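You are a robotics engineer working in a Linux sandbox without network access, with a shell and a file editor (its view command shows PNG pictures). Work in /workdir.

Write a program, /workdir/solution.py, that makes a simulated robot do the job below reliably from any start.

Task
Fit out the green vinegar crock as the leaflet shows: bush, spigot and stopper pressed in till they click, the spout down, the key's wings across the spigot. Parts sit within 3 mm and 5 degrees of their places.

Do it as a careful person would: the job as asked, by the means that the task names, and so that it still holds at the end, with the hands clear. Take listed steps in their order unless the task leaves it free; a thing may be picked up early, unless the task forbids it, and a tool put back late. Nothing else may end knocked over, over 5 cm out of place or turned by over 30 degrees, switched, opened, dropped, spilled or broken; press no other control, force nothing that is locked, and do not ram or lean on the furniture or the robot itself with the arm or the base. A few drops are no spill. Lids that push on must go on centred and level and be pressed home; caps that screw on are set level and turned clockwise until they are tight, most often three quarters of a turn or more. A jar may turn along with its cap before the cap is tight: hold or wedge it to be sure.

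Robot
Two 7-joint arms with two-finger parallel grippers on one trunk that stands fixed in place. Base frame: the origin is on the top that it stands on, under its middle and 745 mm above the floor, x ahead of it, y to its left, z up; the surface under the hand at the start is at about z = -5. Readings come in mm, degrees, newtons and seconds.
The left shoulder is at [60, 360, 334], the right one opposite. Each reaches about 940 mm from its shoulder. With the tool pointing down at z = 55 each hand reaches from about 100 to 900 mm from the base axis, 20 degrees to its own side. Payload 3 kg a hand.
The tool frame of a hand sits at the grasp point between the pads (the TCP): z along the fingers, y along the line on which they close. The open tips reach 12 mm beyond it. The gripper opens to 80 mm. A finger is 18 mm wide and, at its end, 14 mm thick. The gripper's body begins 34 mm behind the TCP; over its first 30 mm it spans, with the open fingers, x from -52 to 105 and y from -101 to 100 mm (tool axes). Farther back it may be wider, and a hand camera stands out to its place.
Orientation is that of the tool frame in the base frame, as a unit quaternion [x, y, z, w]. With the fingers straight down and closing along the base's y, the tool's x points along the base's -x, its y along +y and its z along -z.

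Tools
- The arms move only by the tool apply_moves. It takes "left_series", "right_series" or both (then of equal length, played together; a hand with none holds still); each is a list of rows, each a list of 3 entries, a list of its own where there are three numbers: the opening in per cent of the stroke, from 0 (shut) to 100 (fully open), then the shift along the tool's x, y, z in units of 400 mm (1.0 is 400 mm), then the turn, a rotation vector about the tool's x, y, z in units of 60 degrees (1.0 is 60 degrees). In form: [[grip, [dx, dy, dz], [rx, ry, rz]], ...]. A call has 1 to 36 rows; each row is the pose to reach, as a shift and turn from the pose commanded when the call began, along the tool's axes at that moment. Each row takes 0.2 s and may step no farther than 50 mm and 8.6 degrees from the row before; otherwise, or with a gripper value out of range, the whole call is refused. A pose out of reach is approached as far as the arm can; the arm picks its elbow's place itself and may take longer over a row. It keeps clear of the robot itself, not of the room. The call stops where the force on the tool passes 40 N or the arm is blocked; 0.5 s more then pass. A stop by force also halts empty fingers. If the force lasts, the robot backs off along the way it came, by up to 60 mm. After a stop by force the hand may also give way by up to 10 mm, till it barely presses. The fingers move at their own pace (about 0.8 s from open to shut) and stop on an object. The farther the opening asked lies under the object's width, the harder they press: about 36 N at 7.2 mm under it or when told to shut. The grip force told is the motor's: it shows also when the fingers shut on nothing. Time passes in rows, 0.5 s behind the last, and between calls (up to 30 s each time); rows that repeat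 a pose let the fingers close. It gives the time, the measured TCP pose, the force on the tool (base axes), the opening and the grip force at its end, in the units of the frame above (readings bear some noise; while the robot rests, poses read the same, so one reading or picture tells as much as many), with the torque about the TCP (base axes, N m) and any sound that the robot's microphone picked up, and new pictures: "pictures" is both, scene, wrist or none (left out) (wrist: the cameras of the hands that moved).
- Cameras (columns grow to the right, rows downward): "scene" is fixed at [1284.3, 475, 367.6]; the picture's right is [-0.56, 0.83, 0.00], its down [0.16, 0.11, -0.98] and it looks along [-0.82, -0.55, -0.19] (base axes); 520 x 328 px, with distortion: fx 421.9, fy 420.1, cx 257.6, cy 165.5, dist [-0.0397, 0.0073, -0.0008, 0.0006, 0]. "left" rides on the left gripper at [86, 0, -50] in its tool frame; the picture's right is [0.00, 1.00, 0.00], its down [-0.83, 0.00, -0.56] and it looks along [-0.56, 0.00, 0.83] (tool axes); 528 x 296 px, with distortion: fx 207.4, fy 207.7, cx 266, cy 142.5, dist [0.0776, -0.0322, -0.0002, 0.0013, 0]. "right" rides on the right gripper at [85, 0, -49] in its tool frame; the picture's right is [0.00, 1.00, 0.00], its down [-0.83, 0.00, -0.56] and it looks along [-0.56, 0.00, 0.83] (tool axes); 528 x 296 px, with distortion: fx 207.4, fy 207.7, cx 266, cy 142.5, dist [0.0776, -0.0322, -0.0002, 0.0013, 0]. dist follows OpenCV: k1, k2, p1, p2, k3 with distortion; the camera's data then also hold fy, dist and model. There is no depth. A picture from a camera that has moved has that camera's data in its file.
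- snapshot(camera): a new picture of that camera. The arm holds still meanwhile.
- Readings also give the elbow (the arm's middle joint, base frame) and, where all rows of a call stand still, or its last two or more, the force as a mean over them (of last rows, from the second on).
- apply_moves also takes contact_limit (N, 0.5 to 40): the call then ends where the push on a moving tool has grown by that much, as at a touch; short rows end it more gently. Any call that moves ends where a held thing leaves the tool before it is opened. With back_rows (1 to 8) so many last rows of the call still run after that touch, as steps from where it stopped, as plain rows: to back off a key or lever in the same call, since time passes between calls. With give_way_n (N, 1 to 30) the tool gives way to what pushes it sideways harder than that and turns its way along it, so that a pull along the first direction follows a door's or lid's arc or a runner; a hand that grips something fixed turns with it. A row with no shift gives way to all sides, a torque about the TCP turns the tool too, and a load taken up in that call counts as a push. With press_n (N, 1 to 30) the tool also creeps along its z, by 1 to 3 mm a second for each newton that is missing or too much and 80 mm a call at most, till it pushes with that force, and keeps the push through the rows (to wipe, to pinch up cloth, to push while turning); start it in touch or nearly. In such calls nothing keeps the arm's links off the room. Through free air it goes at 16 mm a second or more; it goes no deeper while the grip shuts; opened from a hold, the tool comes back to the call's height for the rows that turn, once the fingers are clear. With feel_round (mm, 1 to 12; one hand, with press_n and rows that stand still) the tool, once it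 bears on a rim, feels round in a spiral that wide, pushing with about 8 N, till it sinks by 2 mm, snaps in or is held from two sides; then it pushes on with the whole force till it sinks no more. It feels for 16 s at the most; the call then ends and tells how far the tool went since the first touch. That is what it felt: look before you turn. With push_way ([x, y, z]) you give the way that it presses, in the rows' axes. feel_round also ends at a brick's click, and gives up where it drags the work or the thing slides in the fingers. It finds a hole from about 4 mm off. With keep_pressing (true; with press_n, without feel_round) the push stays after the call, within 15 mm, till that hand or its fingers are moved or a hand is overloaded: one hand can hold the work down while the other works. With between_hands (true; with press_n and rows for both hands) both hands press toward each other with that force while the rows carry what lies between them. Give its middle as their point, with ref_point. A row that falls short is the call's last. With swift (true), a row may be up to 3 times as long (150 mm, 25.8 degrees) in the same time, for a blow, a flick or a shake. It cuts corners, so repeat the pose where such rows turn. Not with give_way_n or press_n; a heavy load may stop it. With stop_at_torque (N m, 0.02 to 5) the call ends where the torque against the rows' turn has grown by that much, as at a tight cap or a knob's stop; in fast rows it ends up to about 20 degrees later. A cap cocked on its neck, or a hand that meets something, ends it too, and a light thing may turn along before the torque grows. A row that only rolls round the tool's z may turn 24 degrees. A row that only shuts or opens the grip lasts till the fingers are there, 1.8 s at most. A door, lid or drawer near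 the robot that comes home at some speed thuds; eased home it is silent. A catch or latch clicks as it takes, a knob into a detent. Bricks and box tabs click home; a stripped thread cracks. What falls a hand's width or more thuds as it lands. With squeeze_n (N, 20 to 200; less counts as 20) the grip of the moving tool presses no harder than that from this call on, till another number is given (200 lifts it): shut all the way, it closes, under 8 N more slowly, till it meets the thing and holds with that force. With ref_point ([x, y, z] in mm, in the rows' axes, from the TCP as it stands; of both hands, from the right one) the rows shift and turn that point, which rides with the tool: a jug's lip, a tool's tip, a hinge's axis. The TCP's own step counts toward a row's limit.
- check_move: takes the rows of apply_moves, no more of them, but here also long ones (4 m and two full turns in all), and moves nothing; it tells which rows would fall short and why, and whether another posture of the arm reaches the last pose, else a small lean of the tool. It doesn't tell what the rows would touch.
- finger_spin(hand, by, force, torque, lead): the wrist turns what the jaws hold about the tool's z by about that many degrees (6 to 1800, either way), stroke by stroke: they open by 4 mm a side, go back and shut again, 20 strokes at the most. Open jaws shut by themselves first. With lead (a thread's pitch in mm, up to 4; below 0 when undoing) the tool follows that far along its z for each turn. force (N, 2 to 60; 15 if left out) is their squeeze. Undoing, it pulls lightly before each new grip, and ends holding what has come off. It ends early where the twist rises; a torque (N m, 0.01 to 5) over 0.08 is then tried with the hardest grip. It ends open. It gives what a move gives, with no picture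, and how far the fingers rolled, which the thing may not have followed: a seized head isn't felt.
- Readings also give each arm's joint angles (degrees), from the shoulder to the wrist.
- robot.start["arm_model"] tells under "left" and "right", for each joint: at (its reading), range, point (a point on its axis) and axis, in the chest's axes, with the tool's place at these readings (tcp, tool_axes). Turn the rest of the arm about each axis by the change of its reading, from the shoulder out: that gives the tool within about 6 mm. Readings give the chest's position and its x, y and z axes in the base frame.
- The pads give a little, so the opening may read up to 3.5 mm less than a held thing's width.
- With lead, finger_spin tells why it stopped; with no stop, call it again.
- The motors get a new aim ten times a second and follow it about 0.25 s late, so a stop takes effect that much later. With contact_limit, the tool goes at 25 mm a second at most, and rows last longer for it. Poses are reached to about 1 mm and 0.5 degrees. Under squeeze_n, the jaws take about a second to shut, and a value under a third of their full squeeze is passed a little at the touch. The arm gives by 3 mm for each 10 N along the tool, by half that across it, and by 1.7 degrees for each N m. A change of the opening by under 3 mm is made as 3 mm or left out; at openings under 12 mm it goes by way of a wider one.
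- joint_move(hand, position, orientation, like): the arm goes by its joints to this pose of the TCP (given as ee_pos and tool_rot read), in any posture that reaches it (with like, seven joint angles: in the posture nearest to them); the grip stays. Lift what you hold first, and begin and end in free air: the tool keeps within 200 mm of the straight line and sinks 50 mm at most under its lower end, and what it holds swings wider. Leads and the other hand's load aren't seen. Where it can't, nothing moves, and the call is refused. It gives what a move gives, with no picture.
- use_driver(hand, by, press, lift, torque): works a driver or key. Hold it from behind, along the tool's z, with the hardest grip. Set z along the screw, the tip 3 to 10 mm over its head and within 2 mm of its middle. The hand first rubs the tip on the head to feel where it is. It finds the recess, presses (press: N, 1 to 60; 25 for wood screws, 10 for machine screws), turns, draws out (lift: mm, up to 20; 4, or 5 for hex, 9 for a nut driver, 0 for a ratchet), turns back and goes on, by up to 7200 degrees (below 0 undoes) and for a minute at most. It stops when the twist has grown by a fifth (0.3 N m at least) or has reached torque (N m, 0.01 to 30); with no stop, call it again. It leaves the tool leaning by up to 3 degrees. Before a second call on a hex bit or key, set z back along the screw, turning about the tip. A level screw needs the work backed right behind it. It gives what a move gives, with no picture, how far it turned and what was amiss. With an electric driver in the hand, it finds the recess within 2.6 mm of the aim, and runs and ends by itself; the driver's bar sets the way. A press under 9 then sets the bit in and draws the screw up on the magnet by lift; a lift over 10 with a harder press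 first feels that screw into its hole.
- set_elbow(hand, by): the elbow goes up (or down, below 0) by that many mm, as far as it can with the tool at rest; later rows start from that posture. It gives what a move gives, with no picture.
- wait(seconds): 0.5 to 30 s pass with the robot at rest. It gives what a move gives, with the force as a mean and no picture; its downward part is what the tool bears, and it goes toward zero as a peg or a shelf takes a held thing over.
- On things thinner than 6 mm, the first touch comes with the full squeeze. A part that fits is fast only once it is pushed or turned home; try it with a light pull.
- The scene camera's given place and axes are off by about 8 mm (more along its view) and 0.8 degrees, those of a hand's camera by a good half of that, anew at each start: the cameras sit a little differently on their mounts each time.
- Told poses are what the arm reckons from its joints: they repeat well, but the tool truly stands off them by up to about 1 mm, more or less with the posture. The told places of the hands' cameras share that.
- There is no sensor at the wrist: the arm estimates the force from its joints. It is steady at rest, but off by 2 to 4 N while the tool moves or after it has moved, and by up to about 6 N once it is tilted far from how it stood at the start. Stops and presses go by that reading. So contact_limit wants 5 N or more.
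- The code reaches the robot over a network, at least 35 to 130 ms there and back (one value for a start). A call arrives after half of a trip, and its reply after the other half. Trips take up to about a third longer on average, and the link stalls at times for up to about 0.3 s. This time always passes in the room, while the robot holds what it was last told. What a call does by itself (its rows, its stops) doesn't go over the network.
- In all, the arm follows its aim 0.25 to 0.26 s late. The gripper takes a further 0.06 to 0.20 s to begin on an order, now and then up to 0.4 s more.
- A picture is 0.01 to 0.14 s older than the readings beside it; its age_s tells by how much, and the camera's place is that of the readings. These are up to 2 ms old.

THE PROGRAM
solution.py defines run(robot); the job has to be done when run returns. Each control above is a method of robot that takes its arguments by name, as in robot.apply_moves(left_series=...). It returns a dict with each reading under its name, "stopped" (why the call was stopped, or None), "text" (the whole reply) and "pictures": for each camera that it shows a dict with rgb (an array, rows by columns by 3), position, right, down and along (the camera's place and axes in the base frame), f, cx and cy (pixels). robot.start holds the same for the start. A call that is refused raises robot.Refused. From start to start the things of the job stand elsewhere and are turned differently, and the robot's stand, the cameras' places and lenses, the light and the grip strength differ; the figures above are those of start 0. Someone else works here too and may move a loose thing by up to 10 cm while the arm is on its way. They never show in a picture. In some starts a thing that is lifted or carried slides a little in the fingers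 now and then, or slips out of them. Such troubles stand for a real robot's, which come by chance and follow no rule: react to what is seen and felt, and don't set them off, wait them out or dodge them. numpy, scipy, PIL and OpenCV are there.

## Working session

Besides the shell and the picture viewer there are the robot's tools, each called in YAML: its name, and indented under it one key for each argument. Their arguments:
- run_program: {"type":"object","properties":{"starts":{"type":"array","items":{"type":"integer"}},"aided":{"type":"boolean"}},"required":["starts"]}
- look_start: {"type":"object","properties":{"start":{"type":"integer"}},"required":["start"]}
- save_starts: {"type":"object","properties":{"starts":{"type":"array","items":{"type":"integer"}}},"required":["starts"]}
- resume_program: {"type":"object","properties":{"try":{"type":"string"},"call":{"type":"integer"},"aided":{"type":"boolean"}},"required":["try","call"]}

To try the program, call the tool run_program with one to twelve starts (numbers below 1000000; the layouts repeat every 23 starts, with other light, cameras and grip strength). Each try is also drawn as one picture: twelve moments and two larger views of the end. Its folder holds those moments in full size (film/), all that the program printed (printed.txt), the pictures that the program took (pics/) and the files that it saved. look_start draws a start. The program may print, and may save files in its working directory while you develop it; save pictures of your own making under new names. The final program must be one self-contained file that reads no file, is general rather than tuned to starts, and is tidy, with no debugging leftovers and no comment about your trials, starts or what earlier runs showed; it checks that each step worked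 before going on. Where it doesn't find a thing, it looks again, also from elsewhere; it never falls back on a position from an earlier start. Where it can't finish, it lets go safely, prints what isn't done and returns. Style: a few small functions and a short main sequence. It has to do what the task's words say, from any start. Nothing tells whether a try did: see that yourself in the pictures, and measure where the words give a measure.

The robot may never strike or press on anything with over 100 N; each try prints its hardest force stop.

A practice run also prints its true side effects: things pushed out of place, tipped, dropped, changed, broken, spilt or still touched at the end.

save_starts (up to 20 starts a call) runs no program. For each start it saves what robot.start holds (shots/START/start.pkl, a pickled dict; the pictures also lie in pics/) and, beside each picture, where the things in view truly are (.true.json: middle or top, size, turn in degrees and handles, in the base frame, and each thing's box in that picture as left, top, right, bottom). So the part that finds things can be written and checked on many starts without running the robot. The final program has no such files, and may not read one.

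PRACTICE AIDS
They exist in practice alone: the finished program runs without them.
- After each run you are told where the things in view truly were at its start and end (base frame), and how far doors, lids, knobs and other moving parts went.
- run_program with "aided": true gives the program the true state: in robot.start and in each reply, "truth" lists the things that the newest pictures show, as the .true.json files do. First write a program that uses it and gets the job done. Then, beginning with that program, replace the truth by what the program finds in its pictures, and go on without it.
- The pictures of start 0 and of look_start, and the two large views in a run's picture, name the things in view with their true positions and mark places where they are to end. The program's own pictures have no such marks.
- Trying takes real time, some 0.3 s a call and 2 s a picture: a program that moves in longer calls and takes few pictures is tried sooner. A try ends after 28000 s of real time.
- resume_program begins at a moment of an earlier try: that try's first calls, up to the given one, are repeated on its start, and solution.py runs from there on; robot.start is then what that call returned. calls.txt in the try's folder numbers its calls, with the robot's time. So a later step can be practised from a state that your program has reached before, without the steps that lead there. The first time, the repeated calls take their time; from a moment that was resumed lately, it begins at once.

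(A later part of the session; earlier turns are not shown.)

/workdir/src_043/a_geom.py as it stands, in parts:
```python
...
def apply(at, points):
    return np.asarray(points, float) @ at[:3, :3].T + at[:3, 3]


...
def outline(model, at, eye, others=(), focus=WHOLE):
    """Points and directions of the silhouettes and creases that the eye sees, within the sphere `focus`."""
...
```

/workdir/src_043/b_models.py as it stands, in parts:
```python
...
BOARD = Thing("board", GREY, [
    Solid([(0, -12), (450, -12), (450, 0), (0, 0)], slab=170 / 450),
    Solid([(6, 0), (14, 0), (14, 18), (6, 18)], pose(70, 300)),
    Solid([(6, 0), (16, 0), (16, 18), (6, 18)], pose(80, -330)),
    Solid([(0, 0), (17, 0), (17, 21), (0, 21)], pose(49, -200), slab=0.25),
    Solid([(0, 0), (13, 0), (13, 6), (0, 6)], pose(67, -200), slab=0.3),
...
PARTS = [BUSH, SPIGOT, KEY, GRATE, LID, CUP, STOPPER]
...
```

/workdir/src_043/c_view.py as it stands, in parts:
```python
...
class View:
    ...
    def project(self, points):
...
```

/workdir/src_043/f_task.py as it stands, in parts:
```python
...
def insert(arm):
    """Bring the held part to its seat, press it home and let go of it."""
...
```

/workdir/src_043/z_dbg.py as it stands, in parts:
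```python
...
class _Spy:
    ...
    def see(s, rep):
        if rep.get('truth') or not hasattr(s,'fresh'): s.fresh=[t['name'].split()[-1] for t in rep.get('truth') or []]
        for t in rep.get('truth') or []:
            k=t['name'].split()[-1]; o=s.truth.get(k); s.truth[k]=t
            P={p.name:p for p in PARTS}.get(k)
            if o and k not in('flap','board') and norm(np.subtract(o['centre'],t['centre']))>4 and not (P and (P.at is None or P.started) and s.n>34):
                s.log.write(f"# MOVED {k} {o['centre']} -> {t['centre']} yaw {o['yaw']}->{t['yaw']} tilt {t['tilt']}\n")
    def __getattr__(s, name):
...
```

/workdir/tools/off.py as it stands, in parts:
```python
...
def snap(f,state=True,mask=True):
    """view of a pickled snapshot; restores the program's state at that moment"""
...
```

```bash
cd /workdir && sed -i "s/yaw {o\['yaw'\]}->{t\['yaw'\]} tilt {t\['tilt'\]}/yaw {o.get('yaw')}->{t.get('yaw')} tilt {t.get('tilt')}/; s/k not in('flap','board')/k not in('flap','board','wall','bar')/" src/z_dbg.py && ./lg 043_start38 '^#|heard|stopped|left the' 190 | sed -n '/===== spigot/,$p' | grep -v "^# travel" | sed -E 's/ q=\[[^]]*\]//' | head -70
```

```text
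# ===== spigot
# cost inf
# cost inf
# cost inf
# plan spigot left 76.0 plan_shift 4
# track spigot 0.86 0.72
# hover spigot err [-0.6 -0.8 -0.6] yaw 0.6 tilt 90
# track spigot 0.83 0.7
# near spigot err [-0.5 -0.7 -0.6] yaw 0.7 tilt 90
# slid 3.5 [1.09 0.17 0.1 ] [-0. 1.99 0.33] 0.61 0.73
# cost inf
# cost inf
# cost inf
# cost inf
# cost inf
# cost inf
# cost inf
# cost 239.27
116 left {} t=261.4 p=[625.8, 139.4, 176.3] F=[0.6, -1.2, -1.1] w=0.0/23.1 stopped in row 4: the held thing left the tool
# TROUBLE the spigot slipped out of the fingers
# find spigot 1.76
# stereo 0.87 1.79
# search spigot err [ 0.8 -1.6 -0.4] yaw 0.5 tilt 90
# cost inf
# cost inf
# plan spigot left 76.0 plan_shift 4
# track spigot 0.88 0.72
# hover spigot err [-0.3 -0.9 -0. ] yaw 0.5 tilt 90
# track spigot 0.84 0.66
# near spigot err [-0.5 -0.9 -0.2] yaw 0.7 tilt 90
140 left {contact_limit: 8} t=314.2 p=[640.6, 86.3, 30.5] F=[-0.7, -4.8, 0.8] w=48.8/0.0 stopped in row 13: TOUCH
# TROUBLE the left hand met something on its way down
# CAUGHT
# CAUGHT
# CAUGHT
# CAUGHT
# CAUGHT
# CAUGHT
# CAUGHT
# CAUGHT
# CAUGHT
# CAUGHT
# CAUGHT
# CAUGHT
# CAUGHT
# CAUGHT
# CAUGHT
# CAUGHT
158 left {contact_limit: 11} t=426.1 p=[637.2, 83.9, 35.4] F=[-2.1, -4.9, 1.0] w=64.5/0.1 stopped in row 6: TOUCH
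# CAUGHT
# find spigot 1.7
# stereo 0.85 1.76
# search spigot err [ 1.2 -0.5 0.4] yaw 0.3 tilt 90
# cost inf
# cost inf
# plan spigot right 76.0 plan_shift 4
# track spigot 0.86 0.78
# hover spigot err [ 0.4 0.2 -0.3] yaw 0.4 tilt 90
# track spigot 0.88 0.73
# near spigot err [ 0.4 0.2 -0.4] yaw 0.3 tilt 90
185 right {contact_limit: 8} t=495.1 p=[640.9, 91.2, 44.4] F=[-1.8, 0.4, 0.4] w=49.0/0.1 stopped in row 9: TOUCH
# TROUBLE the right hand met something on its way down
# find spigot 1.71
# stereo 0.87 1.79
# search spigot err [ 1. -1.1 -0.8] yaw 0.3 tilt 90
# cost inf
# cost inf
# plan spigot left 60.0 plan_shift 4
# track spigot 0.87 0.79
# hover spigot err [-0.8 0.8 -0.5] yaw 0.4 tilt 90
```

```bash
cd /workdir && cat tools/off.py; ls tools; ls runs/043_start38 | head -100 | tr '\n' ' '
```

```text
import sys; sys.path.insert(0,'/workdir/tools')
from shape import *
import shape
_BASE=list(CROCK.model)
class R:
    def __init__(s,n): s.start=pickle.load(open(f'/workdir/shots/{n}/start.pkl','rb'))
def mkarms(n):
    r=R(n); l,rr=Arm(r,'left'),Arm(r,'right'); l.other,rr.other=rr,l; return l,rr
def truths(n):
    T={}
    for f in glob.glob(f'/workdir/shots/{n}/pics/*.true.json'):
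        for t in json.load(open(f))['things']:
            k=t['name'].split()[-1]
            if k=='board' and 'crock' not in t['name']: continue
            if t['name'] in ('spigot key','round wooden grate','stoneware lid','filling cup','cork bush','boxwood spigot','knobbed stopper','stoneware crock','leaflet','crock parts board'): T[k]=t
    return T
def setup(n):
    T=truths(n)
    for t in (CROCK,*PARTS): t.at=true_pose(t.name,T[t.name]) if t.name in T else None; t.fitted=False
    BOARD.at=true_pose('board',T['board']) if 'board' in T else CROCK.at@pose(69)
    return T
THINGS={t.name:t for t in (BOARD,CROCK,*PARTS)}
NAMES=('spigot key','round wooden grate','stoneware lid','filling cup','cork bush','boxwood spigot','knobbed stopper','stoneware crock','crock parts board')
def snap(f,state=True,mask=True):
    """view of a pickled snapshot; restores the program's state at that moment"""
    if not f.endswith('.pkl'): r,n=f.split(':'); f=glob.glob(f'/workdir/runs/{r}/?_{int(n):03d}.pkl')[0]
    d=pickle.load(open(f,'rb')); s=d['side']; l=d['last']; st=d['state']
    if state:
        for k,a in st['at'].items(): THINGS[k].at=a
        CROCK.model=_BASE+[Solid(s.profile,q.seat@s.at,s.slab,s.stretch) for q in PARTS if q.name in st.get('fitted',()) for s in q.model]
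        for p in PARTS: p.fitted=p.name in st.get('fitted',()); p.sticks=inv(CROCK.at)@p.at if p.name in st['started'] and p.at is not None else None
    ld=THINGS.get(st['load'])
    v=View(d['pic'],frame(Rotation.from_quat(l[s+'_tool_rot']).as_matrix(),l[s+'_ee_pos']),l[s+'_gripper_width'],pose() if st['mount'] is None else st['mount'],ld if mask else None,st['hold'])
    v.side=s; v.n=int(f[-7:-4]); v.truth={t['name'].split()[-1]:t for t in d['truth'] or [] if t['name'] in NAMES}; v.ld=ld; v.hold=st['hold']; v.mount=st['mount']; v.f=f; v.last=l; return v
def snaps(run): return sorted(glob.glob(f'/workdir/runs/{run}/?_*.pkl'),key=lambda f:f[-7:])
import re
def events(runs,pat):
    """(run, match, numbers of the preceding snapshots)"""
    for run in runs:
        ns=[]
        for l in open(f'/workdir/runs/{run}/log.txt'):
            if re.match(r'\d+ snapshot',l): ns.append(int(l.split()[0]))
            m=re.match(pat,l)
            if m: yield run,m,ns[:]
def allruns(*pre): return [p.split('/')[-1] for q in pre for p in sorted(glob.glob(f'/workdir/runs/{q}*'))]
def plot(sets,out='/workdir/v/f3.png'):
    im=np.full((480,1000,3),255,np.uint8)
    for f in (lambda p:(int(270-p[1]*.38),int(400-p[0]*.38)),lambda p:(int(640+p[0]*.38),int(400-p[2]*.38))):
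        for t in (BOARD,CROCK,*PARTS):
            if t.at is not None:
                for p in apply(t.at,t.cloud[::3]): cv2.circle(im,f(p),0,(0,120,0))
        for S,c in zip(sets,((255,0,0),(0,0,255),(0,170,200),(150,150,150))):
            for s in S: cv2.circle(im,f(s),int(s[3]*.38),c,1,cv2.LINE_AA)
    cv2.imwrite(out,im)
ba.py
m1.py
m2.py
m3.py
m4.py
m5.py
m6.py
m7.py
m8.py
m9.py
mont.py
off.py
pk.py
plan.py
shape.py
sub.py
tr.py
truths.py
calls.txt film film.png l_003.pkl l_005.pkl l_007.pkl l_008.pkl l_022.pkl l_055.pkl l_105.pkl l_107.pkl l_110.pkl l_113.pkl l_127.pkl l_129.pkl l_134.pkl l_136.pkl l_139.pkl l_168.pkl l_170.pkl l_197.pkl l_199.pkl l_204.pkl l_206.pkl l_209.pkl l_237.pkl l_239.pkl l_244.pkl l_246.pkl l_249.pkl l_277.pkl l_279.pkl l_284.pkl l_286.pkl l_289.pkl log.txt pics printed.txt r_011.pkl r_013.pkl r_015.pkl r_016.pkl r_029.pkl r_031.pkl r_037.pkl r_041.pkl r_043.pkl r_046.pkl r_049.pkl r_059.pkl r_061.pkl r_065.pkl r_090.pkl r_092.pkl r_179.pkl r_181.pkl r_184.pkl solution.py 
```

```bash
cd /workdir && cat tools/mont.py; grep -n "def " tools/shape.py; ./lg 043_start38 'met something|TOUCH|# plan ' 150 | sed -E 's/ q=\[[^]]*\]//' | tail -22; awk '$1>=112 && $1<=117' runs/043_start38/log.txt | cut -c1-200; cat > /tmp/ov.py <<'EOF'
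import sys; sys.path.insert(0,'/workdir/tools')
from off import *
ims=[]
for a in sys.argv[1:]:
    v=snap(a); im=cv2.resize(np.asarray(v.lens['rgb'])[...,::-1].copy(),None,fx=1.5,fy=1.5,interpolation=cv2.INTER_CUBIC)
    for t in (BOARD,*PARTS):
        if t.at is not None:
            for p in v.project(apply(t.at,outline(t.model,t.at,v.eye)[0])): cv2.circle(im,tuple(np.int32(np.clip(p*1.5+.75,-9,9999))),0,(0,0,255))
    cv2.putText(im,a,(4,14),0,.5,(0,255,255)); ims.append(im)
while len(ims)%2: ims.append(0*ims[0])
cv2.imwrite('/workdir/v/ov.png',np.vstack([np.hstack(ims[i:i+2]) for i in range(0,len(ims),2)]))
EOF
python3 /tmp/ov.py 043_start38:127 043_start38:139 043_start38:184 043_start38:209
```

```text
import sys, cv2, numpy as np
def montage(ims, cols, scale=1.0, labels=None):
    ims=[cv2.resize(i,None,fx=scale,fy=scale,interpolation=cv2.INTER_CUBIC if scale>1 else cv2.INTER_AREA) for i in ims]
    h=max(i.shape[0] for i in ims); w=max(i.shape[1] for i in ims)
    rows=(len(ims)+cols-1)//cols
    out=np.zeros((rows*h,cols*w,3),np.uint8)
    for k,i in enumerate(ims):
        r,c=divmod(k,cols); out[r*h:r*h+i.shape[0],c*w:c*w+i.shape[1]]=i
        if labels: cv2.putText(out,str(labels[k]),(c*w+4,r*h+14),0,0.5,(0,255,255),1)
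    return out
if __name__=='__main__':
    out,cols,scale=sys.argv[1],int(sys.argv[2]),float(sys.argv[3])
    fs=sys.argv[4:]
    cv2.imwrite(out,montage([cv2.imread(f) for f in fs],cols,scale,[f.split('/')[-1] for f in fs]))
6:def mount(x): return frame(Rotation.from_rotvec(x[3:],degrees=True).as_matrix(),x[:3])
7:def oldview(n,x,run='005_start2'):
9:def draw(v,items,size=330,pad=8):
18:def shapefit(build,par,views,free,reaches=(5,3,2,1.5,1.5),prior=3):
22:        def ed(par):
41:def load(run,n,mt=None):
46:def startview(s,h):
# plan bush right 60.0 plan_grasp 4
# plan spigot left 76.0 plan_shift 4
# plan spigot left 76.0 plan_shift 4
# TROUBLE the left hand met something on its way down
# plan spigot right 76.0 plan_shift 4
# TROUBLE the right hand met something on its way down
# plan spigot left 60.0 plan_shift 4
# TROUBLE the left hand met something on its way down
# plan spigot left 60.0 plan_shift 4
# TROUBLE the left hand met something on its way down
# plan spigot left 52.0 plan_shift 4
# TROUBLE the left hand met something on its way down
112 apply_moves left {'squeeze_n': 60} t=234.3 p=[629.9, 138.8, 44.0] F=[-1.9, -1.2, 1.3] w=25.0/33.8 q=[2, 44, 21, 99, -16, 54, -164] 
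113 snapshot left {'camera': 'left'} 
114 apply_moves left {} t=236.7 p=[629.8, 138.7, 94.0] F=[-0.6, -1.3, -3.1] w=25.0/34.9 q=[1, 39, 23, 100, -15, 58, -165] 
115 check_move left {} every row is in reach
116 apply_moves left {} t=261.4 p=[625.8, 139.4, 176.3] F=[0.6, -1.2, -1.1] w=0.0/23.1 q=[1, 31, 23, 99, -9, 69, -161] stopped in row 4 (left hand): the held thing left the tool; the commanded pose is
117 apply_moves left {} t=263.2 p=[626.0, 139.6, 176.4] F=[0.4, -1.6, -0.8] w=16.0/0.2 q=[1, 31, 23, 99, -9, 69, -161] 
```

View /workdir/v/ov.png

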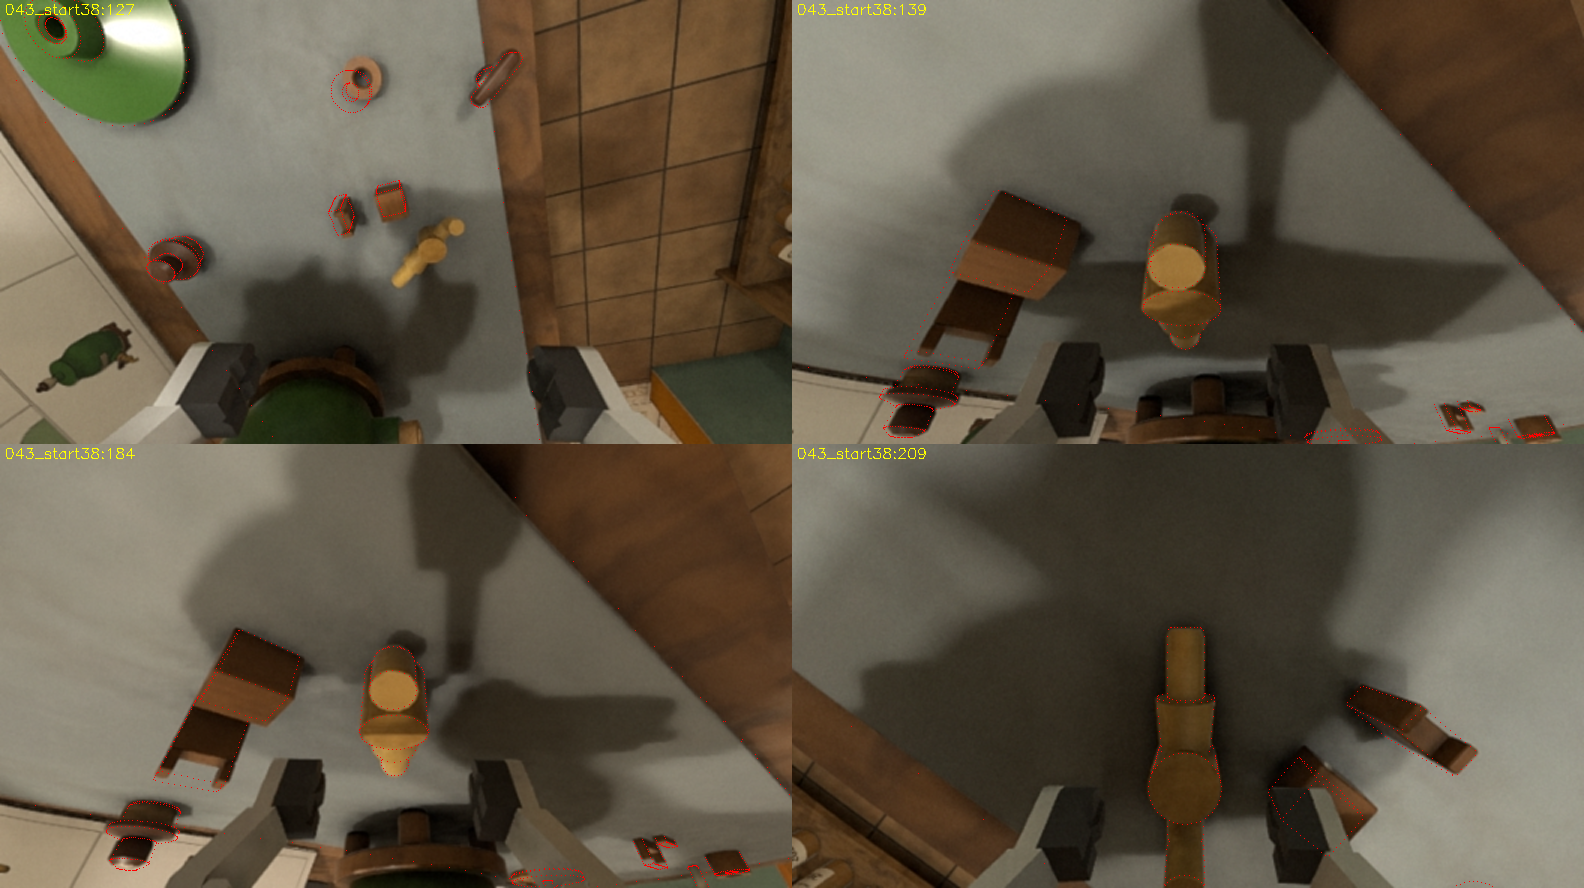

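```bash
cd /workdir && ./lg 043_start26 '^#|heard|LIMIT|left the|fall short' 170 | sed -n '/===== spigot/,$p' | grep -vE "^# (track spigot|press|cost inf|find)" | sed -E 's/ q=\[[^]]*\]//; s/would fall short: row [0-9, ]*//' | awk '!(/check_move/ && c++>3)' | head -90
```

```text
# ===== spigot
# cost 269.69
# cost 269.69
# plan spigot left 60.0 plan_grasp 4
# travel left 3 0 1.9 (130, (0, -12, 0, 0, 0, 0, 0))
# hover spigot err [-1. -0.4 0.1] yaw -0.2 tilt 90
# near spigot err [-0.9 -0.4 0.2] yaw -0.2 tilt 90
# slid 3.5 [ 0.52 0.21 -0.26] [ 0.02 -0.69 0.32] 0.65 0.77
# TROUBLE the left arm finds no free way
# TROUBLE the left arm finds no free way
# TROUBLE the hands have no room to fit the spigot
# travel left 1 0 1.3 (130, (0, 0, 0, 0, 0, 0, 0))
# travel left 1 0 1.3 (130, (0, 0, 0, 0, 0, 0, 0))
# plan spigot left 76.0 plan_shift 4
# travel left 1 0 1.3 (130, (0, 0, 0, 0, 0, 0, 0))
# hover spigot err [-1.4 -0.6 0.1] yaw -0.2 tilt 90
# near spigot err [-1.3 -0.5 0.2] yaw -0.2 tilt 90
# slid 3.5 [ 0.51 0.32 -0.51] [-0.06 0.24 0.54] 0.71 0.83
# cost 260.49
# travel left 2 0 1.8 (180, (0, 0, 0, 0, 0, 0, 0))
# travel left 1 0 1.3 (130, (0, 0, 0, 0, 0, 0, 0))
# stereo 0.66 1.55
# search spigot err [ 0.3 -1.2 0.3] yaw 58.5 tilt 0
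# cost 258.0
# cost 258.0
# plan spigot right 35.0 plan_grasp 4
# travel left 1 0 1.3 (130, (0, 0, 0, 0, 0, 0, 0))
# travel right 1 0 1.3 (130, (0, 0, 0, 0, 0, 0, 0))
# hover spigot err [-0.7 -0.5 -0.1] yaw 63.3 tilt 0
# near spigot err [-0.7 -0.5 -0.5] yaw 78.6 tilt 0
# slid 3.5 [-0.55 -0.36 0.09] [-0.1 0.11 -0.57] 0.38 0.5
# TROUBLE the right arm finds no free way
# TROUBLE the right arm finds no free way
# TROUBLE the hands have no room to fit the spigot
# travel right 1 0 1.3 (130, (0, 0, 0, 0, 0, 0, 0))
# travel right 1 0 1.3 (130, (0, 0, 0, 0, 0, 0, 0))
# plan spigot left 0.0 plan_shift 4
# travel left 1 0 1.3 (130, (0, 0, 0, 0, 0, 0, 0))
# hover spigot err [ 0.5 -0.9 0.5] yaw 77.4 tilt 0
# near spigot err [ 0.5 -0.8 0.6] yaw 69.9 tilt 0
# slid 3.5 [ 1.3 -0.42 -0.04] [ 0.03 -1.77 0.11] 0.89 1.01
# cost 327.9
# travel left 4 0 2.4 (180, (0, -12, 0, 0, 0, 0, 0))
# travel left 2 0 1.8 (180, (0, 0, 0, 0, 0, 0, 0))
# travel right 1 0 1.3 (130, (0, 0, 0, 0, 0, 0, 0))
# stereo 0.62 1.52
# search spigot err [-0.2 -0.8 0.4] yaw -65.6 tilt 0
# cost 305.46
# cost 305.46
# plan spigot right 70.0 plan_grasp 4
# travel right 8 0 2.3 (230, (0, 0, 0, 0, 0, 0, 0))
# hover spigot err [ 0.1 -0.3 0.6] yaw 50.8 tilt 0
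# near spigot err [ 0.1 -0.3 0.9] yaw 52.6 tilt 0
# slid 3.5 [-3.89 -0.28 2.84] [-0.12 3.94 -0.4 ] 0.43 0.58
# travel right 12 0 2.8 (280, (0, 0, 0, 0, 0, 0, 0))
# travel left 1 0 1.3 (130, (0, 0, 0, 0, 0, 0, 0))
# rim crock err [-2. 0.3 0.3] yaw -0.3 tilt 90 0.84 [-1.29 1.29 0.3 ]
# slid 2 [-0.75 -0.16 -0.27] [-0.15 0.75 0.11] 0.48 0.6
# aim crock err [0.9 0.6 1. ] yaw 0.0 tilt 90 0.71 [0.6 1.6 1.06]
# before spigot err [-4.4 0.2 -1.8] yaw -0.7 tilt 94
# short 20.6
# short 19.06 1
269 right {} t=560.7 p=[627.1, -69.0, 93.3] F=[-2.0, -2.6, 1.3] w=41.0/0.1 heard: thud
# seated [ 0.42 -0.4 0.17] [-0.35 0.29 2.39] 0.2
# nominal spigot err [-12.7 3.4 67.6] yaw -8.0 tilt 83
# travel right 1 0 1.3 (130, (0, 0, 0, 0, 0, 0, 0))
# travel left 1 0 1.3 (130, (0, 0, 0, 0, 0, 0, 0))
# cost 178.4
# plan spigot right 60.0 plan_grasp 4
# travel right 1 0 1.3 (130, (0, 0, 0, 0, 0, 0, 0))
# aim crock err [0.9 0.1 1. ] yaw 0.0 tilt 90 0.64 [-1. -0.48 0.02]
# hover spigot none
# travel right 1 0 1.3 (130, (0, 0, 0, 0, 0, 0, 0))
# stereo 0.78 1.67
# search spigot err [-1.9 0.8 -0.5] yaw 0.7 tilt 83
# cost 252.51
# plan spigot right 60.0 plan_grasp 4
# travel right 1 0 1.3 (130, (0, 0, 0, 0, 0, 0, 0))
# hover spigot err [-1.1 -0. 0.3] yaw 1.3 tilt 83
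# near spigot err [-1.1 0. 0.5] yaw 1.3 tilt 83
# slid 3.5 [ 1.73 0.02 -0.75] [-0.01 -0.2 0.23] 0.56 0.68
# travel right 3 0 1.96 (180, (0, 0, 0, 0, 0, 0, 0))
# travel left 1 0 1.3 (130, (0, 0, 0, 0, 0, 0, 0))
# rim crock err [-0.7 0. 0.1] yaw 0.0 tilt 90 0.77 [-1.62 -0.14 -0.94]
# slid 2 [ 1.39 -0.06 -1.65] [ 0.02 -0.47 -0.25] 0.13 0.25
# aim crock err [0.7 1.3 1.3] yaw -0.0 tilt 90 0.68 [0.75 1.14 0.26]
# before spigot err [-4.1 -0.1 5.1] yaw 5.1 tilt 57
# short -2.67
# short -7.01 1
# seated [-0.37 -0.21 -0.2 ] [-0.58 1.22 0.24] 0.19
```

```bash
cd /workdir && ./lg 043_start41 '^#|heard|stopped|left the|fall short|squeeze' 170 | sed -n '/===== spigot/,$p' | grep -vE "^# (track spigot|press|find|travel|hover)" | sed -E 's/ q=\[[^]]*\]//; s/would fall short: row [0-9, ]*//' | uniq -c | sed -E 's/^ +1 //' | awk '!(/check_move/ && c++>3)' | head -90
```

```text
# ===== spigot
      2 # cost 209.62
# plan spigot right 55.0 plan_grasp 4
# near spigot err [-0.5 0.4 -0.2] yaw -0.0 tilt 90
114 right {squeeze_n: 60} t=232.7 p=[584.8, 22.0, 45.9] F=[-0.6, -0.6, -0.5] w=25.8/36.2 
# slid 3.5 [ 1.05 -0.11 -0.35] [ 0.01 -0.19 -0.14] 0.51 0.63
# rim crock err [-1.2 0.2 -0.1] yaw -0.2 tilt 90 0.77 [-1.43 1.07 1.43]
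124 left {squeeze_n: 60} t=252.4 p=[432.8, -112.5, 212.7] F=[-5.3, 3.3, -1.6] w=10.9/36.4 
# slid 2 [-0.44 -0.28 -2.59] [ -0.09 -10.16 -0.4 ] 0.31 0.46
# TROUBLE the spigot has turned in the fingers
# rim crock err [-2. -0.1 -0.2] yaw -1.2 tilt 90 0.86 [-2.22 0.76 1.3 ]
143 left {squeeze_n: 60} t=287.8 p=[407.5, -100.1, 213.1] F=[-3.4, -1.7, -0.8] w=11.5/36.8 
# slid 2 [ 0.11 -0.12 -0.36] [ 0.07 0.52 -0.31] 0.4 0.52
# aim crock err [ 1.2 -1.2 1.1] yaw 0.7 tilt 90 0.64 [-0.04 -0.62 2.61]
# before spigot err [-1.8 1. 5.2] yaw 0.5 tilt 80
151 right {contact_limit: 7} t=297.4 p=[562.3, -183.7, 93.1] F=[1.7, 1.2, -0.9] w=24.9/36.3 stopped in row 6: TOUCH
# short 23.48
155 right {press_n: 8, feel_round: 4} t=315.2 p=[536.1, -180.2, 82.4] F=[1.8, 0.6, 0.2] w=24.9/36.5 the right tool went since the firs
# short -7.09 1
# seated [ 1.3 0.11 -0.57] [ 0.37 -1.23 0.2 ] 0.22
# nominal spigot err [-2.5 1.4 67.7] yaw -1.3 tilt 83
# cost 200.54
# plan spigot right 50.0 plan_grasp 4
# aim crock err [ 1.3 -2.1 0.4] yaw 0.7 tilt 90 0.62 [-2.98 -0.85 -0.74]
# stereo 0.75 1.61
# search spigot err [-0.4 1.3 0.5] yaw 0.4 tilt 83
# cost 231.58
# plan spigot right 50.0 plan_grasp 4
# near spigot err [0.3 0.4 0.5] yaw 1.3 tilt 83
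228 right {contact_limit: 8} t=446.4 p=[541.5, -178.1, 33.3] F=[-0.7, 2.0, 0.7] w=49.0/0.1 stopped in row 13: TOUCH
# TROUBLE the right hand met something on its way down
# stereo 0.78 1.68
# search spigot err [-0.3 1. 1.4] yaw 0.8 tilt 83
      2 # cost 442.07
# plan spigot right 55.0 plan_grasp 4
# near spigot err [0.4 0.4 0.6] yaw 1.3 tilt 83
253 right {contact_limit: 8} t=504.5 p=[541.9, -178.4, 32.8] F=[0.2, 1.9, 0.3] w=49.0/0.3 stopped in row 13: TOUCH
255 right {squeeze_n: 60} t=507.6 p=[542.0, -178.7, 33.7] F=[-0.3, 1.0, -0.5] w=24.3/35.3 
# slid 3.5 [-1.17 -0.27 0.22] [-0.08 -2.29 -0.35] 0.47 0.59
# rim crock err [-1. -0.4 -0.1] yaw 1.7 tilt 90 0.76 [-2.3 1.65 -0.45]
264 left {squeeze_n: 60} t=526.5 p=[427.8, -111.7, 213.8] F=[-4.4, 0.5, 0.6] w=11.1/36.1 
# slid 2 [ 2.19 -0.15 -0.83] [ 0.04 1.68 -0.41] 0.17 0.29
# aim crock err [ 1.4 -1.2 0.9] yaw 0.3 tilt 90 0.52 [0.1 0.96 0.49]
# before spigot err [-3.1 -1.7 5.6] yaw 13.6 tilt 49
# short -1.02
# short -7.34 1
# seated [1.33 0.36 0.53] [ 0.39 -1.61 -0.61] 0.22
# nominal spigot err [-10.5 22.6 65.5] yaw -39.7 tilt 87
# cost 218.52
# plan spigot right 35.0 plan_grasp 4
# aim crock err [-0.3 -0. -0.1] yaw 0.3 tilt 90 0.64 [-1.7 1.12 -0.99]
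# stereo 0.7 1.57
# search spigot err [-0.9 0.7 -0.3] yaw -89.0 tilt 87
# cost inf
# TROUBLE no hand can take the spigot as it lies
      2 # cost inf
# plan spigot right 60.0 plan_shift 4
# near spigot err [0.6 0.2 0.7] yaw -89.1 tilt 87
358 right {squeeze_n: 60} t=688.5 p=[539.4, -210.7, 28.4] F=[-0.4, 0.6, -0.1] w=26.0/36.7 
# slid 3.5 [-1.85 -0.18 1. ] [ 0.05 0.13 -0.43] 0.34 0.46
# cost 198.59
363 right {contact_limit: 5} t=708.5 p=[560.8, -319.1, 68.2] F=[0.1, 1.6, 0.0] w=26.0/36.1 stopped in row 20: TOUCH
# stereo 0.6 1.41
# search spigot err [-0.6 0.9 0.5] yaw 36.6 tilt 0
      2 # cost 201.57
# plan spigot right 35.0 plan_grasp 4
# near spigot err [ 0.6 0.5 -0. ] yaw 39.5 tilt 0
386 right {squeeze_n: 60} t=768.2 p=[558.9, -316.0, 68.1] F=[0.2, 1.5, 0.4] w=24.3/35.7 
# slid 3.5 [-0.97 -0.32 0.42] [-0.11 -0.06 -0.35] 0.57 0.69
388 right {} t=770.5 p=[559.1, -315.7, 118.1] F=[0.1, 0.9, -0.3] w=0.0/27.9 stopped in row 5: the held thing left the tool
# TROUBLE the spigot slipped out of the fingers
# stereo 0.71 1.52
# search spigot err [0.5 1.3 0.5] yaw -89.8 tilt 87
      2 # cost inf
# plan spigot right 76.0 plan_shift 4
# near spigot err [0.9 0.3 0.6] yaw -90.0 tilt 87
413 right {squeeze_n: 60} t=821.8 p=[588.1, -378.5, 27.7] F=[0.2, 1.7, 0.8] w=26.0/35.7 
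# slid 3.5 [ 1.02 0.52 -0.94] [ 0.03 -0.1 0.66] 0.48 0.6
# cost inf
# cost 186.86
417 right {} t=834.4 p=[585.6, -362.9, 111.0] F=[-1.0, 1.6, -1.0] w=0.0/28.0 heard: thud | stopped in row 13: the held thing left the to
# TROUBLE the spigot slipped out of the fingers
# stereo 0.68 1.57
# search spigot err [-1.6 -0. -0.5] yaw -88.7 tilt 87
      2 # cost inf
# plan spigot right 76.0 plan_shift 4
# near spigot err [ 0.6 -0.4 0.9] yaw -89.6 tilt 87
442 right {squeeze_n: 60} t=890.5 p=[551.4, -366.8, 27.8] F=[0.0, 1.8, -0.1] w=26.0/36.0 
# slid 3.5 [ 1.18 0.51 -0.66] [ 0.1 -0.66 0.6 ] 0.55 0.67
# cost inf
```

```bash
cd /workdir && ./lg 043_start41 '^#|heard|stopped|left the|fall short|squeeze' 170 | sed -n '/^442 /,$p' | grep -vE "^# (track spigot|press|find|hover)" | sed -E 's/would fall short: row [0-9, ]*//' | uniq -c | sed -E 's/^ +1 //' | awk '!(/check_move/ && c++>3)' | grep -v "travel.* 1 0 1.3" | head -70; ./lg 043_start26 '^#|heard|LIMIT|left the' 150 | sed -n '/===== key/,$p' | grep -vE "^# (press|cost|find|travel)" | sed -E 's/ q=\[[^]]*\]//' | head -24
```

```text
442 right {squeeze_n: 60} t=890.5 p=[551.4, -366.8, 27.8] F=[0.0, 1.8, -0.1] w=26.0/36.0 q=[-14, 27, 12, 137, 20, 16, -106] 
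# slid 3.5 [ 1.18 0.51 -0.66] [ 0.1 -0.66 0.6 ] 0.55 0.67
# cost inf
# cost 186.75
448 right {contact_limit: 5} t=913.3 p=[560.1, -318.6, 67.4] F=[-1.3, 2.2, 1.0] w=26.0/35.9 q=[-6, 62, -1, 74, 26, 117, 18] stopped in row 20: TOUCH
# stereo 0.6 1.41
# search spigot err [-0.7 0.6 -0.3] yaw -89.4 tilt 0
      2 # cost 187.48
# plan spigot right 35.0 plan_grasp 4
# near spigot err [-0.1 -0.7 0.8] yaw 31.8 tilt 0
472 right {squeeze_n: 60} t=979.3 p=[557.5, -317.3, 69.5] F=[-0.4, 0.7, -1.5] w=24.3/36.0 q=[-8, 21, 10, 136, 83, 26, 43] 
# slid 3.5 [-1.42 -0.3 0.75] [-0.1 -0.63 -0.34] 0.5 0.62
# travel right 2 0 1.8 (180, (0, 0, 0, 0, 0, 0, 0))
476 right {} t=983.8 p=[563.5, -306.8, 180.6] F=[0.4, 0.5, -1.6] w=0.0/28.4 q=[-7, 5, 8, 140, 64, 35, 57] heard: thud | stopped in row 4: the held thing left the tool
# TROUBLE the spigot slipped out of the fingers
# stereo 0.65 1.53
# search spigot err [-0.9 0.8 1. ] yaw 89.9 tilt 87
      2 # cost inf
# plan spigot right 96.0 plan_shift 4
# near spigot err [ 0.9 -0.4 1. ] yaw -89.4 tilt 87
502 right {squeeze_n: 60} t=1043.4 p=[512.9, -301.5, 27.8] F=[0.8, 1.1, -1.0] w=26.0/36.2 q=[-1, 25, 7, 137, -3, 28, 18] 
# slid 3.5 [ 0.39 0.32 -0.45] [-0. -1.52 0.13] 0.57 0.69
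# cost 201.82
507 right {contact_limit: 5} t=1058.8 p=[552.3, -313.5, 65.0] F=[-1.8, 2.6, -0.2] w=26.0/35.8 q=[-13, 60, 9, 77, 21, 114, 22] stopped in row 19: TOUCH
# stereo 0.62 1.48
# search spigot err [-0.6 1.4 1. ] yaw -89.8 tilt 87
      2 # cost inf
# plan spigot right 68.0 plan_shift 4
# near spigot err [0.1 0.9 0.2] yaw -89.7 tilt 87
530 right {squeeze_n: 60} t=1107.2 p=[514.2, -288.8, 28.1] F=[-0.5, 0.0, 2.5] w=26.0/35.5 q=[-13, 26, 15, 139, -92, 16, -54] 
# slid 3.5 [ 1.45 -1.44 -0.56] [0.05 0.03 0.02] 0.81 0.93
# cost 194.85
535 right {contact_limit: 5} t=1124.5 p=[554.9, -316.1, 69.4] F=[0.1, 1.7, -0.4] w=26.0/36.3 q=[-33, 51, 35, 98, 0, 86, -147] stopped in row 19: TOUCH
# travel right 2 0 1.8 (180, (0, 0, 0, 0, 0, 0, 0))
# stereo 0.66 1.51
# search spigot err [0.1 0.8 1. ] yaw -89.6 tilt 87
      2 # cost inf
# plan spigot right 68.0 plan_shift 4
# MOVED spigot [516.0, -291.0, 24.0] -> [420.0, -306.0, 22.0] yaw 139.0->-152.0 tilt 83
# plan spigot right 72.0 plan_shift 4
# stereo 0.71 1.56
# search spigot err [ 0.1 -0.2 1.9] yaw -1.1 tilt 83
# plan spigot right 80.0 plan_shift 4
# travel right 2 0 1.8 (180, (0, 0, 0, 0, 0, 0, 0))
# near spigot err [1. 0.7 0. ] yaw -0.6 tilt 83
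580 right {contact_limit: 8} t=1205.4 p=[418.7, -297.6, 31.0] F=[0.0, 0.7, 0.7] w=49.0/0.0 q=[-21, 19, 25, 153, -36, 22, -81] stopped in row 13: TOUCH
582 right {squeeze_n: 60} t=1208.5 p=[418.6, -297.6, 31.9] F=[0.0, 1.2, -0.9] w=25.0/35.8 q=[-21, 18, 26, 153, -35, 23, -81] 
# slid 3.5 [ 0.52 -0.35 -0.16] [-0.06 1.81 0.65] 0.56 0.68
# cost 179.43
# travel right 2 0 1.8 (180, (0, 0, 0, 0, 0, 0, 0))
# stereo 0.71 1.55
# search spigot err [-0.6 1.3 -0.1] yaw -1.4 tilt 83
# cost inf
# TROUBLE no hand can take the spigot as it lies
      2 # cost inf
# plan spigot right 64.0 plan_shift 4
# near spigot err [ 0.2 0.2 -0.1] yaw -1.4 tilt 83
615 right {contact_limit: 8} t=1290.2 p=[519.8, -289.8, 32.7] F=[-0.6, 0.9, 1.1] w=49.0/0.0 q=[-13, 26, 20, 138, -74, 27, -75] stopped in row 13: TOUCH
617 right {squeeze_n: 60} t=1293.2 p=[520.4, -290.4, 33.7] F=[-1.0, 0.1, -0.2] w=24.3/36.1 q=[-13, 26, 20, 138, -74, 27, -76] 
# slid 3.5 [-0.26 -0.02 0.29] [-0.02 1.57 -0.32] 0.7 0.82
# cost 178.96
# stereo 0.71 1.54
# search spigot err [-0. 1.3 1. ] yaw -0.5 tilt 83
      2 # cost inf
# plan spigot right 68.0 plan_shift 4
# near spigot err [ 0.4 0.9 -0.6] yaw -0.6 tilt 83
643 right {contact_limit: 8} t=1355.7 p=[510.8, -285.7, 31.8] F=[0.4, 0.6, 0.2] w=49.0/0.0 q=[-14, 25, 20, 139, -67, 25, -83] stopped in row 13: TOUCH
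645 right {squeeze_n: 60} t=1358.7 p=[511.0, -285.6, 32.6] F=[0.0, 1.0, -1.4] w=24.7/35.9 q=[-14, 25, 20, 139, -67, 25, -83] 
# slid 3.5 [ 0.12 -0.13 -0.1 ] [-0.05 1.73 0.19] 0.71 0.83
# cost 177.73
# ===== key
# plan key left 5.0 plan_grasp 4
# track key 0.77 0.9
# hover key err [-0.1 -1.7 -0.2] yaw 0.8 tilt 0
# track key 0.74 0.87
# near key err [-0.1 -1.6 -0. ] yaw 0.9 tilt 0
# slid 3.5 [-0.53 0.42 0.17] [0.08 0.68 0.01] 0.79 0.91
521 left {} t=1023.3 p=[650.7, 131.4, 155.1] F=[0.5, 1.5, 0.3] w=0.0/22.5 heard: thud | stopped in row 7: the held th
# TROUBLE the key slipped out of the fingers
# stereo 0.52 0.95
# stereo 0.45 0.95
# stereo 0.59 1.13
# stereo 0.43 1.13
# stereo 0.45 1.13
# stereo 0.41 1.13
# stereo 0.45 1.13
# stereo 0.38 1.13
# stereo 0.47 1.13
# search key err [0.6 3.4 4. ] yaw -50.0 tilt 90
# plan key left 5.0 plan_grasp 4
# track key 0.31 0.32
# hover key none
# stereo 0.38 0.95
# stereo 0.44 0.95
```

```bash
cd /workdir && for d in runs/0{17,18,19,20,21,22,23,24,25,26,32,35,43}_*; do [ -f $d/log.txt ] && echo -n "${d#runs/}:$(grep -cE '^# (slid 3.5|in hand)' $d/log.txt)/$(grep -c 'TROUBLE.*slipped' $d/log.txt)/$(grep -c 'TROUBLE.*turned' $d/log.txt) "; done | sed 's/_start/-/g'; echo; for r in 42 44; do ./lg 043_start$r '^# (slid|TROUBLE|before|CHECK before|short|=====|CHECK aim)|left the tool' 130 | sed -E 's/ q=\[[^]]*\]//' | grep -B2 -A4 TROUBLE; done
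```

```text
017-0:0/0/0 017-3:0/0/0 021-0:0/0/0 021-5:0/0/0 022-1:0/0/0 022-10:0/0/0 022-12:0/0/0 022-2:0/0/0 022-4:0/0/0 022-5:0/0/0 022-6:0/0/0 022-9:0/0/0 023-0:0/1/0 023-1:0/0/0 023-10:0/0/0 023-12:0/1/0 023-5:0/0/0 023-9:0/0/0 024-13:0/0/0 024-14:0/0/0 024-15:0/0/0 024-18:0/0/0 024-3:0/0/0 024-7:0/0/0 025-9:0/0/0 026-13:12/0/0 026-14:12/0/0 026-15:3/0/0 026-7:2/0/0 032-25:8/0/0 032-27:8/1/0 032-29:7/0/0 032-30:8/0/0 032-31:7/0/0 032-34:7/0/0 032-38:3/0/0 032-39:7/0/0 032-40:7/0/0 032-42:3/0/0 035-42:3/0/0 043-26:10/1/0 043-35:7/0/0 043-36:7/0/0 043-37:7/0/0 043-38:2/1/0 043-41:13/3/1 043-42:7/0/1 043-43:7/0/0 043-44:10/2/1 043-45:0/0/0 
# short -0.87 2
# ===== key
# TROUBLE the left hand met something on its way down
# slid 3.5 [-1.56 -0.05 0.35] [ 0.03 1.09 -0.25] 0.71 0.83
# slid 2 [-0.49 0.13 0.3 ] [ 0.07 -0.03 -0.39] 0.78 0.9
# aim crock err [ 0.3 -0.3 -0.5] yaw 0.3 tilt 90 0.7 [-0.57 0.17 0.35]
# before key err [ 1.4 -1.9 -1. ] yaw 0.3 tilt 1
--
# slid 3.5 [-0.29 0.22 -2.1 ] [ 0.03 0.26 -0.01] 0.5 0.63
# slid 2 [0.27 0.1 1.67] [-0.04 10.25 0.02] 0.27 0.5
# TROUBLE the grate has turned in the fingers
# slid 2 [ 0.24 -0.12 -0.51] [ 0.06 -0.12 -0.04] 0.48 0.6
# aim crock err [-0.1 1.4 -1. ] yaw 0.3 tilt 90 0.73 [ 0.56 1.72 -0.43]
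# before grate err [-0.3 0.2 -3. ] tilt 1
# short -1.06
# slid 3.5 [-0.91 -0.06 0.55] [0.01 0.66 0.11] 0.75 0.87
202 left {} t=371.7 p=[650.1, 7.2, 156.8] F=[-0.8, 0.8, 0.8] w=0.0/34.8 heard: thud | stopped in r
# TROUBLE the key slipped out of the fingers
# slid 3.5 [-1.83 -0.14 0.87] [-0. 0.71 -0.11] 0.8 0.92
# slid 2 [-1.92 -0.02 0.72] [ 0.04 2.82 -0.08] 0.7 0.82
# aim crock err [-0.1 -0.9 0.5] yaw 0.2 tilt 90 0.68 [-0.86 -0.12 1.03]
# before key err [ 0.4 -0.9 -0.6] yaw 0.1 tilt 3
--
# slid 3.5 [-0.33 -0.26 0.9 ] [ 0.02 -1.62 -0.01] 0.46 0.58
343 left {} t=627.8 p=[248.2, -80.3, 215.3] F=[-2.5, -1.3, 0.0] w=0.0/34.5 heard: thud | stopped 
# TROUBLE the grate slipped out of the fingers
# slid 3.5 [-0.55 -0.12 0.53] [-0.04 -1.34 0. ] 0.46 0.58
# slid 2 [ 0.06 0.1 -0.17] [ 0.12 -0.25 0. ] 0.4 0.52
# aim crock err [0.3 0.4 0.6] yaw 0.2 tilt 90 0.75 [0.38 1.33 0.15]
# before grate err [ 1.7 -0.3 -0.1] tilt 1
--
# slid 2 [ 0.4 -0.01 0.2 ] [0.12 0.39 0.11] 0.63 0.75
# aim crock err [-0.1 2.2 0.7] yaw 0.2 tilt 90 0.36 [2.31 2.5 0.19]
# TROUBLE the crock is not where it was
# slid 3.5 [-0.28 0.38 -0.93] [0.24 1.31 0.24] 0.69 0.81
# slid 2 [ 1.76 -0.25 2.63] [-0.2 0.04 -0.2 ] 0.1 0.34
# aim crock err [-1.9 1.9 1.8] yaw 0.5 tilt 90 0.46 [-2.89 3.23 -0.43]
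# before cup err [ 0.7 -1.6 -1.3] tilt 4
--
# slid 3.5 [-1.38 -0.33 1.75] [-0.22 1.31 0.12] 0.53 0.65
# slid 2 [6.03 0.12 0.3 ] [ 0.33 -6.01 -0.16] 0.22 0.45
# TROUBLE the stopper has turned in the fingers
# slid 2 [-0.14 0.18 0.15] [ 0.05 -1.12 -0.02] 0.62 0.74
# aim crock err [1.1 0.7 0.9] yaw 0.5 tilt 90 0.58 [ 2.96 -1.22 -0.85]
# before stopper err [ 3.5 -0.7 1. ] tilt 1
# short 2.31
```

```bash
cd /workdir && awk '$1>=645 && $1<=656' runs/043_start41/log.txt | cut -c1-210; awk '$1>=612 && $1<=626' runs/043_start41/log.txt | grep -v snapshot | cut -c1-170;  grep -n "snapshot" runs/043_start26/log.txt | awk -F'[: ]' '$2>521 && $2<620{printf "%s ",$2}'; python3 /tmp/ov.py 043_start26:$(grep "snapshot" runs/043_start26/log.txt | awk '$1>521{print $1; exit}') 043_start26:$(grep -B8 "hover key none" runs/043_start26/log.txt | grep snapshot | head -1 | cut -d' ' -f1)
```

```text
645 apply_moves right {'squeeze_n': 60} t=1358.7 p=[511.0, -285.6, 32.6] F=[0.0, 1.0, -1.4] w=24.7/35.9 q=[-14, 25, 20, 139, -67, 25, -83] 
646 snapshot right {'camera': 'right'} 
647 apply_moves right {} t=1361.2 p=[510.4, -285.6, 82.0] F=[0.0, 0.3, -0.9] w=24.7/36.0 q=[-18, 16, 26, 143, -55, 26, -94] 
648 check_move right {} every row is in reach
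649 apply_moves right {} t=1372.5 p=[558.5, -317.1, 106.2] F=[-0.8, 2.5, -0.6] w=24.7/36.6 q=[-33, 46, 35, 98, 2, 90, -148] 
650 apply_moves right {'contact_limit': 5} t=1377.4 p=[557.5, -317.0, 69.5] F=[-1.5, 1.8, 1.8] w=24.7/36.2 q=[-32, 51, 33, 97, 0, 87, -148] stopped in row 20 (right hand): the force on the tool changed by as mu
651 apply_moves right {} t=1379.2 p=[557.5, -317.0, 69.5] F=[-1.2, 1.9, 1.2] w=40.7/0.0 q=[-32, 51, 33, 97, 0, 87, -148] 
652 apply_moves right {'contact_limit': 11} t=1381.8 p=[557.6, -317.3, 94.9] F=[-0.3, 2.5, -1.1] w=40.7/0.0 q=[-33, 48, 34, 98, 1, 89, -148] 
653 apply_moves right {} t=1383.0 p=[556.6, -316.6, 119.2] F=[-1.4, 2.9, 0.3] w=40.7/0.0 q=[-34, 45, 35, 98, 2, 91, -147] 
654 apply_moves right {} t=1384.5 p=[556.6, -316.5, 119.3] F=[-1.3, 2.7, 0.1] w=79.7/0.1 q=[-34, 45, 35, 98, 2, 91, -147] 
655 check_move right {} every row is in reach
656 apply_moves right {} t=1389.1 p=[575.0, -346.0, 212.2] F=[0.8, 0.2, -1.1] w=79.7/0.0 q=[-26, 3, 29, 136, -16, 38, -105] 
612 apply_moves right {} t=1284.1 p=[518.9, -289.9, 104.9] F=[0.1, 0.4, -0.3] w=80.0/0.0 q=[-19, 13, 26, 144, -57, 26, -90] 
613 apply_moves right {} t=1286.2 p=[518.6, -289.6, 63.2] F=[-0.3, 0.0, -0.1] w=49.0/0.0 q=[-15, 20, 22, 141, -67, 28, -81] 
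615 apply_moves right {'contact_limit': 8} t=1290.2 p=[519.8, -289.8, 32.7] F=[-0.6, 0.9, 1.1] w=49.0/0.0 q=[-13, 26, 20, 138, -74, 27, -75] stopped in row 13 (right hand
616 apply_moves right {} t=1291.2 p=[520.4, -290.4, 33.7] F=[-1.0, 0.2, -0.2] w=49.0/0.0 q=[-13, 26, 20, 138, -74, 27, -76] 
617 apply_moves right {'squeeze_n': 60} t=1293.2 p=[520.4, -290.4, 33.7] F=[-1.0, 0.1, -0.2] w=24.3/36.1 q=[-13, 26, 20, 138, -74, 27, -76] 
619 apply_moves right {} t=1295.9 p=[519.7, -290.7, 83.4] F=[0.4, 0.4, -1.9] w=24.3/36.5 q=[-16, 17, 24, 142, -62, 28, -86] 
620 check_move right {} every row is in reach
621 apply_moves right {} t=1307.4 p=[560.7, -318.0, 105.7] F=[-1.3, 1.6, 0.3] w=24.3/36.2 q=[-33, 47, 34, 97, 2, 90, -148] 
622 apply_moves right {'contact_limit': 5} t=1312.0 p=[560.4, -319.1, 69.1] F=[-2.0, 1.3, 3.9] w=24.3/36.1 q=[-32, 51, 33, 96, 0, 88, -148] 
623 apply_moves right {} t=1314.0 p=[560.4, -319.2, 69.0] F=[-0.9, 1.2, -0.1] w=40.3/0.1 q=[-32, 51, 33, 96, 0, 88, -148] 
624 apply_moves right {'contact_limit': 11} t=1316.6 p=[559.6, -318.8, 92.6] F=[-1.2, 2.7, -0.8] w=40.3/0.1 q=[-33, 48, 34, 97, 1, 89, -148] 
625 apply_moves right {} t=1317.8 p=[561.0, -319.2, 118.7] F=[-1.0, 1.4, -1.4] w=40.3/0.1 q=[-33, 46, 35, 97, 2, 91, -148] 
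626 apply_moves right {} t=1319.2 p=[560.9, -319.3, 118.8] F=[-1.0, 1.5, -1.4] w=80.0/0.1 q=[-33, 46, 35, 97, 2, 91, -148] 
532 534 539 541 546 548 553 555 560 562 569 571 576 578 584 586 591 593 602 604 609 611 616 618 
```

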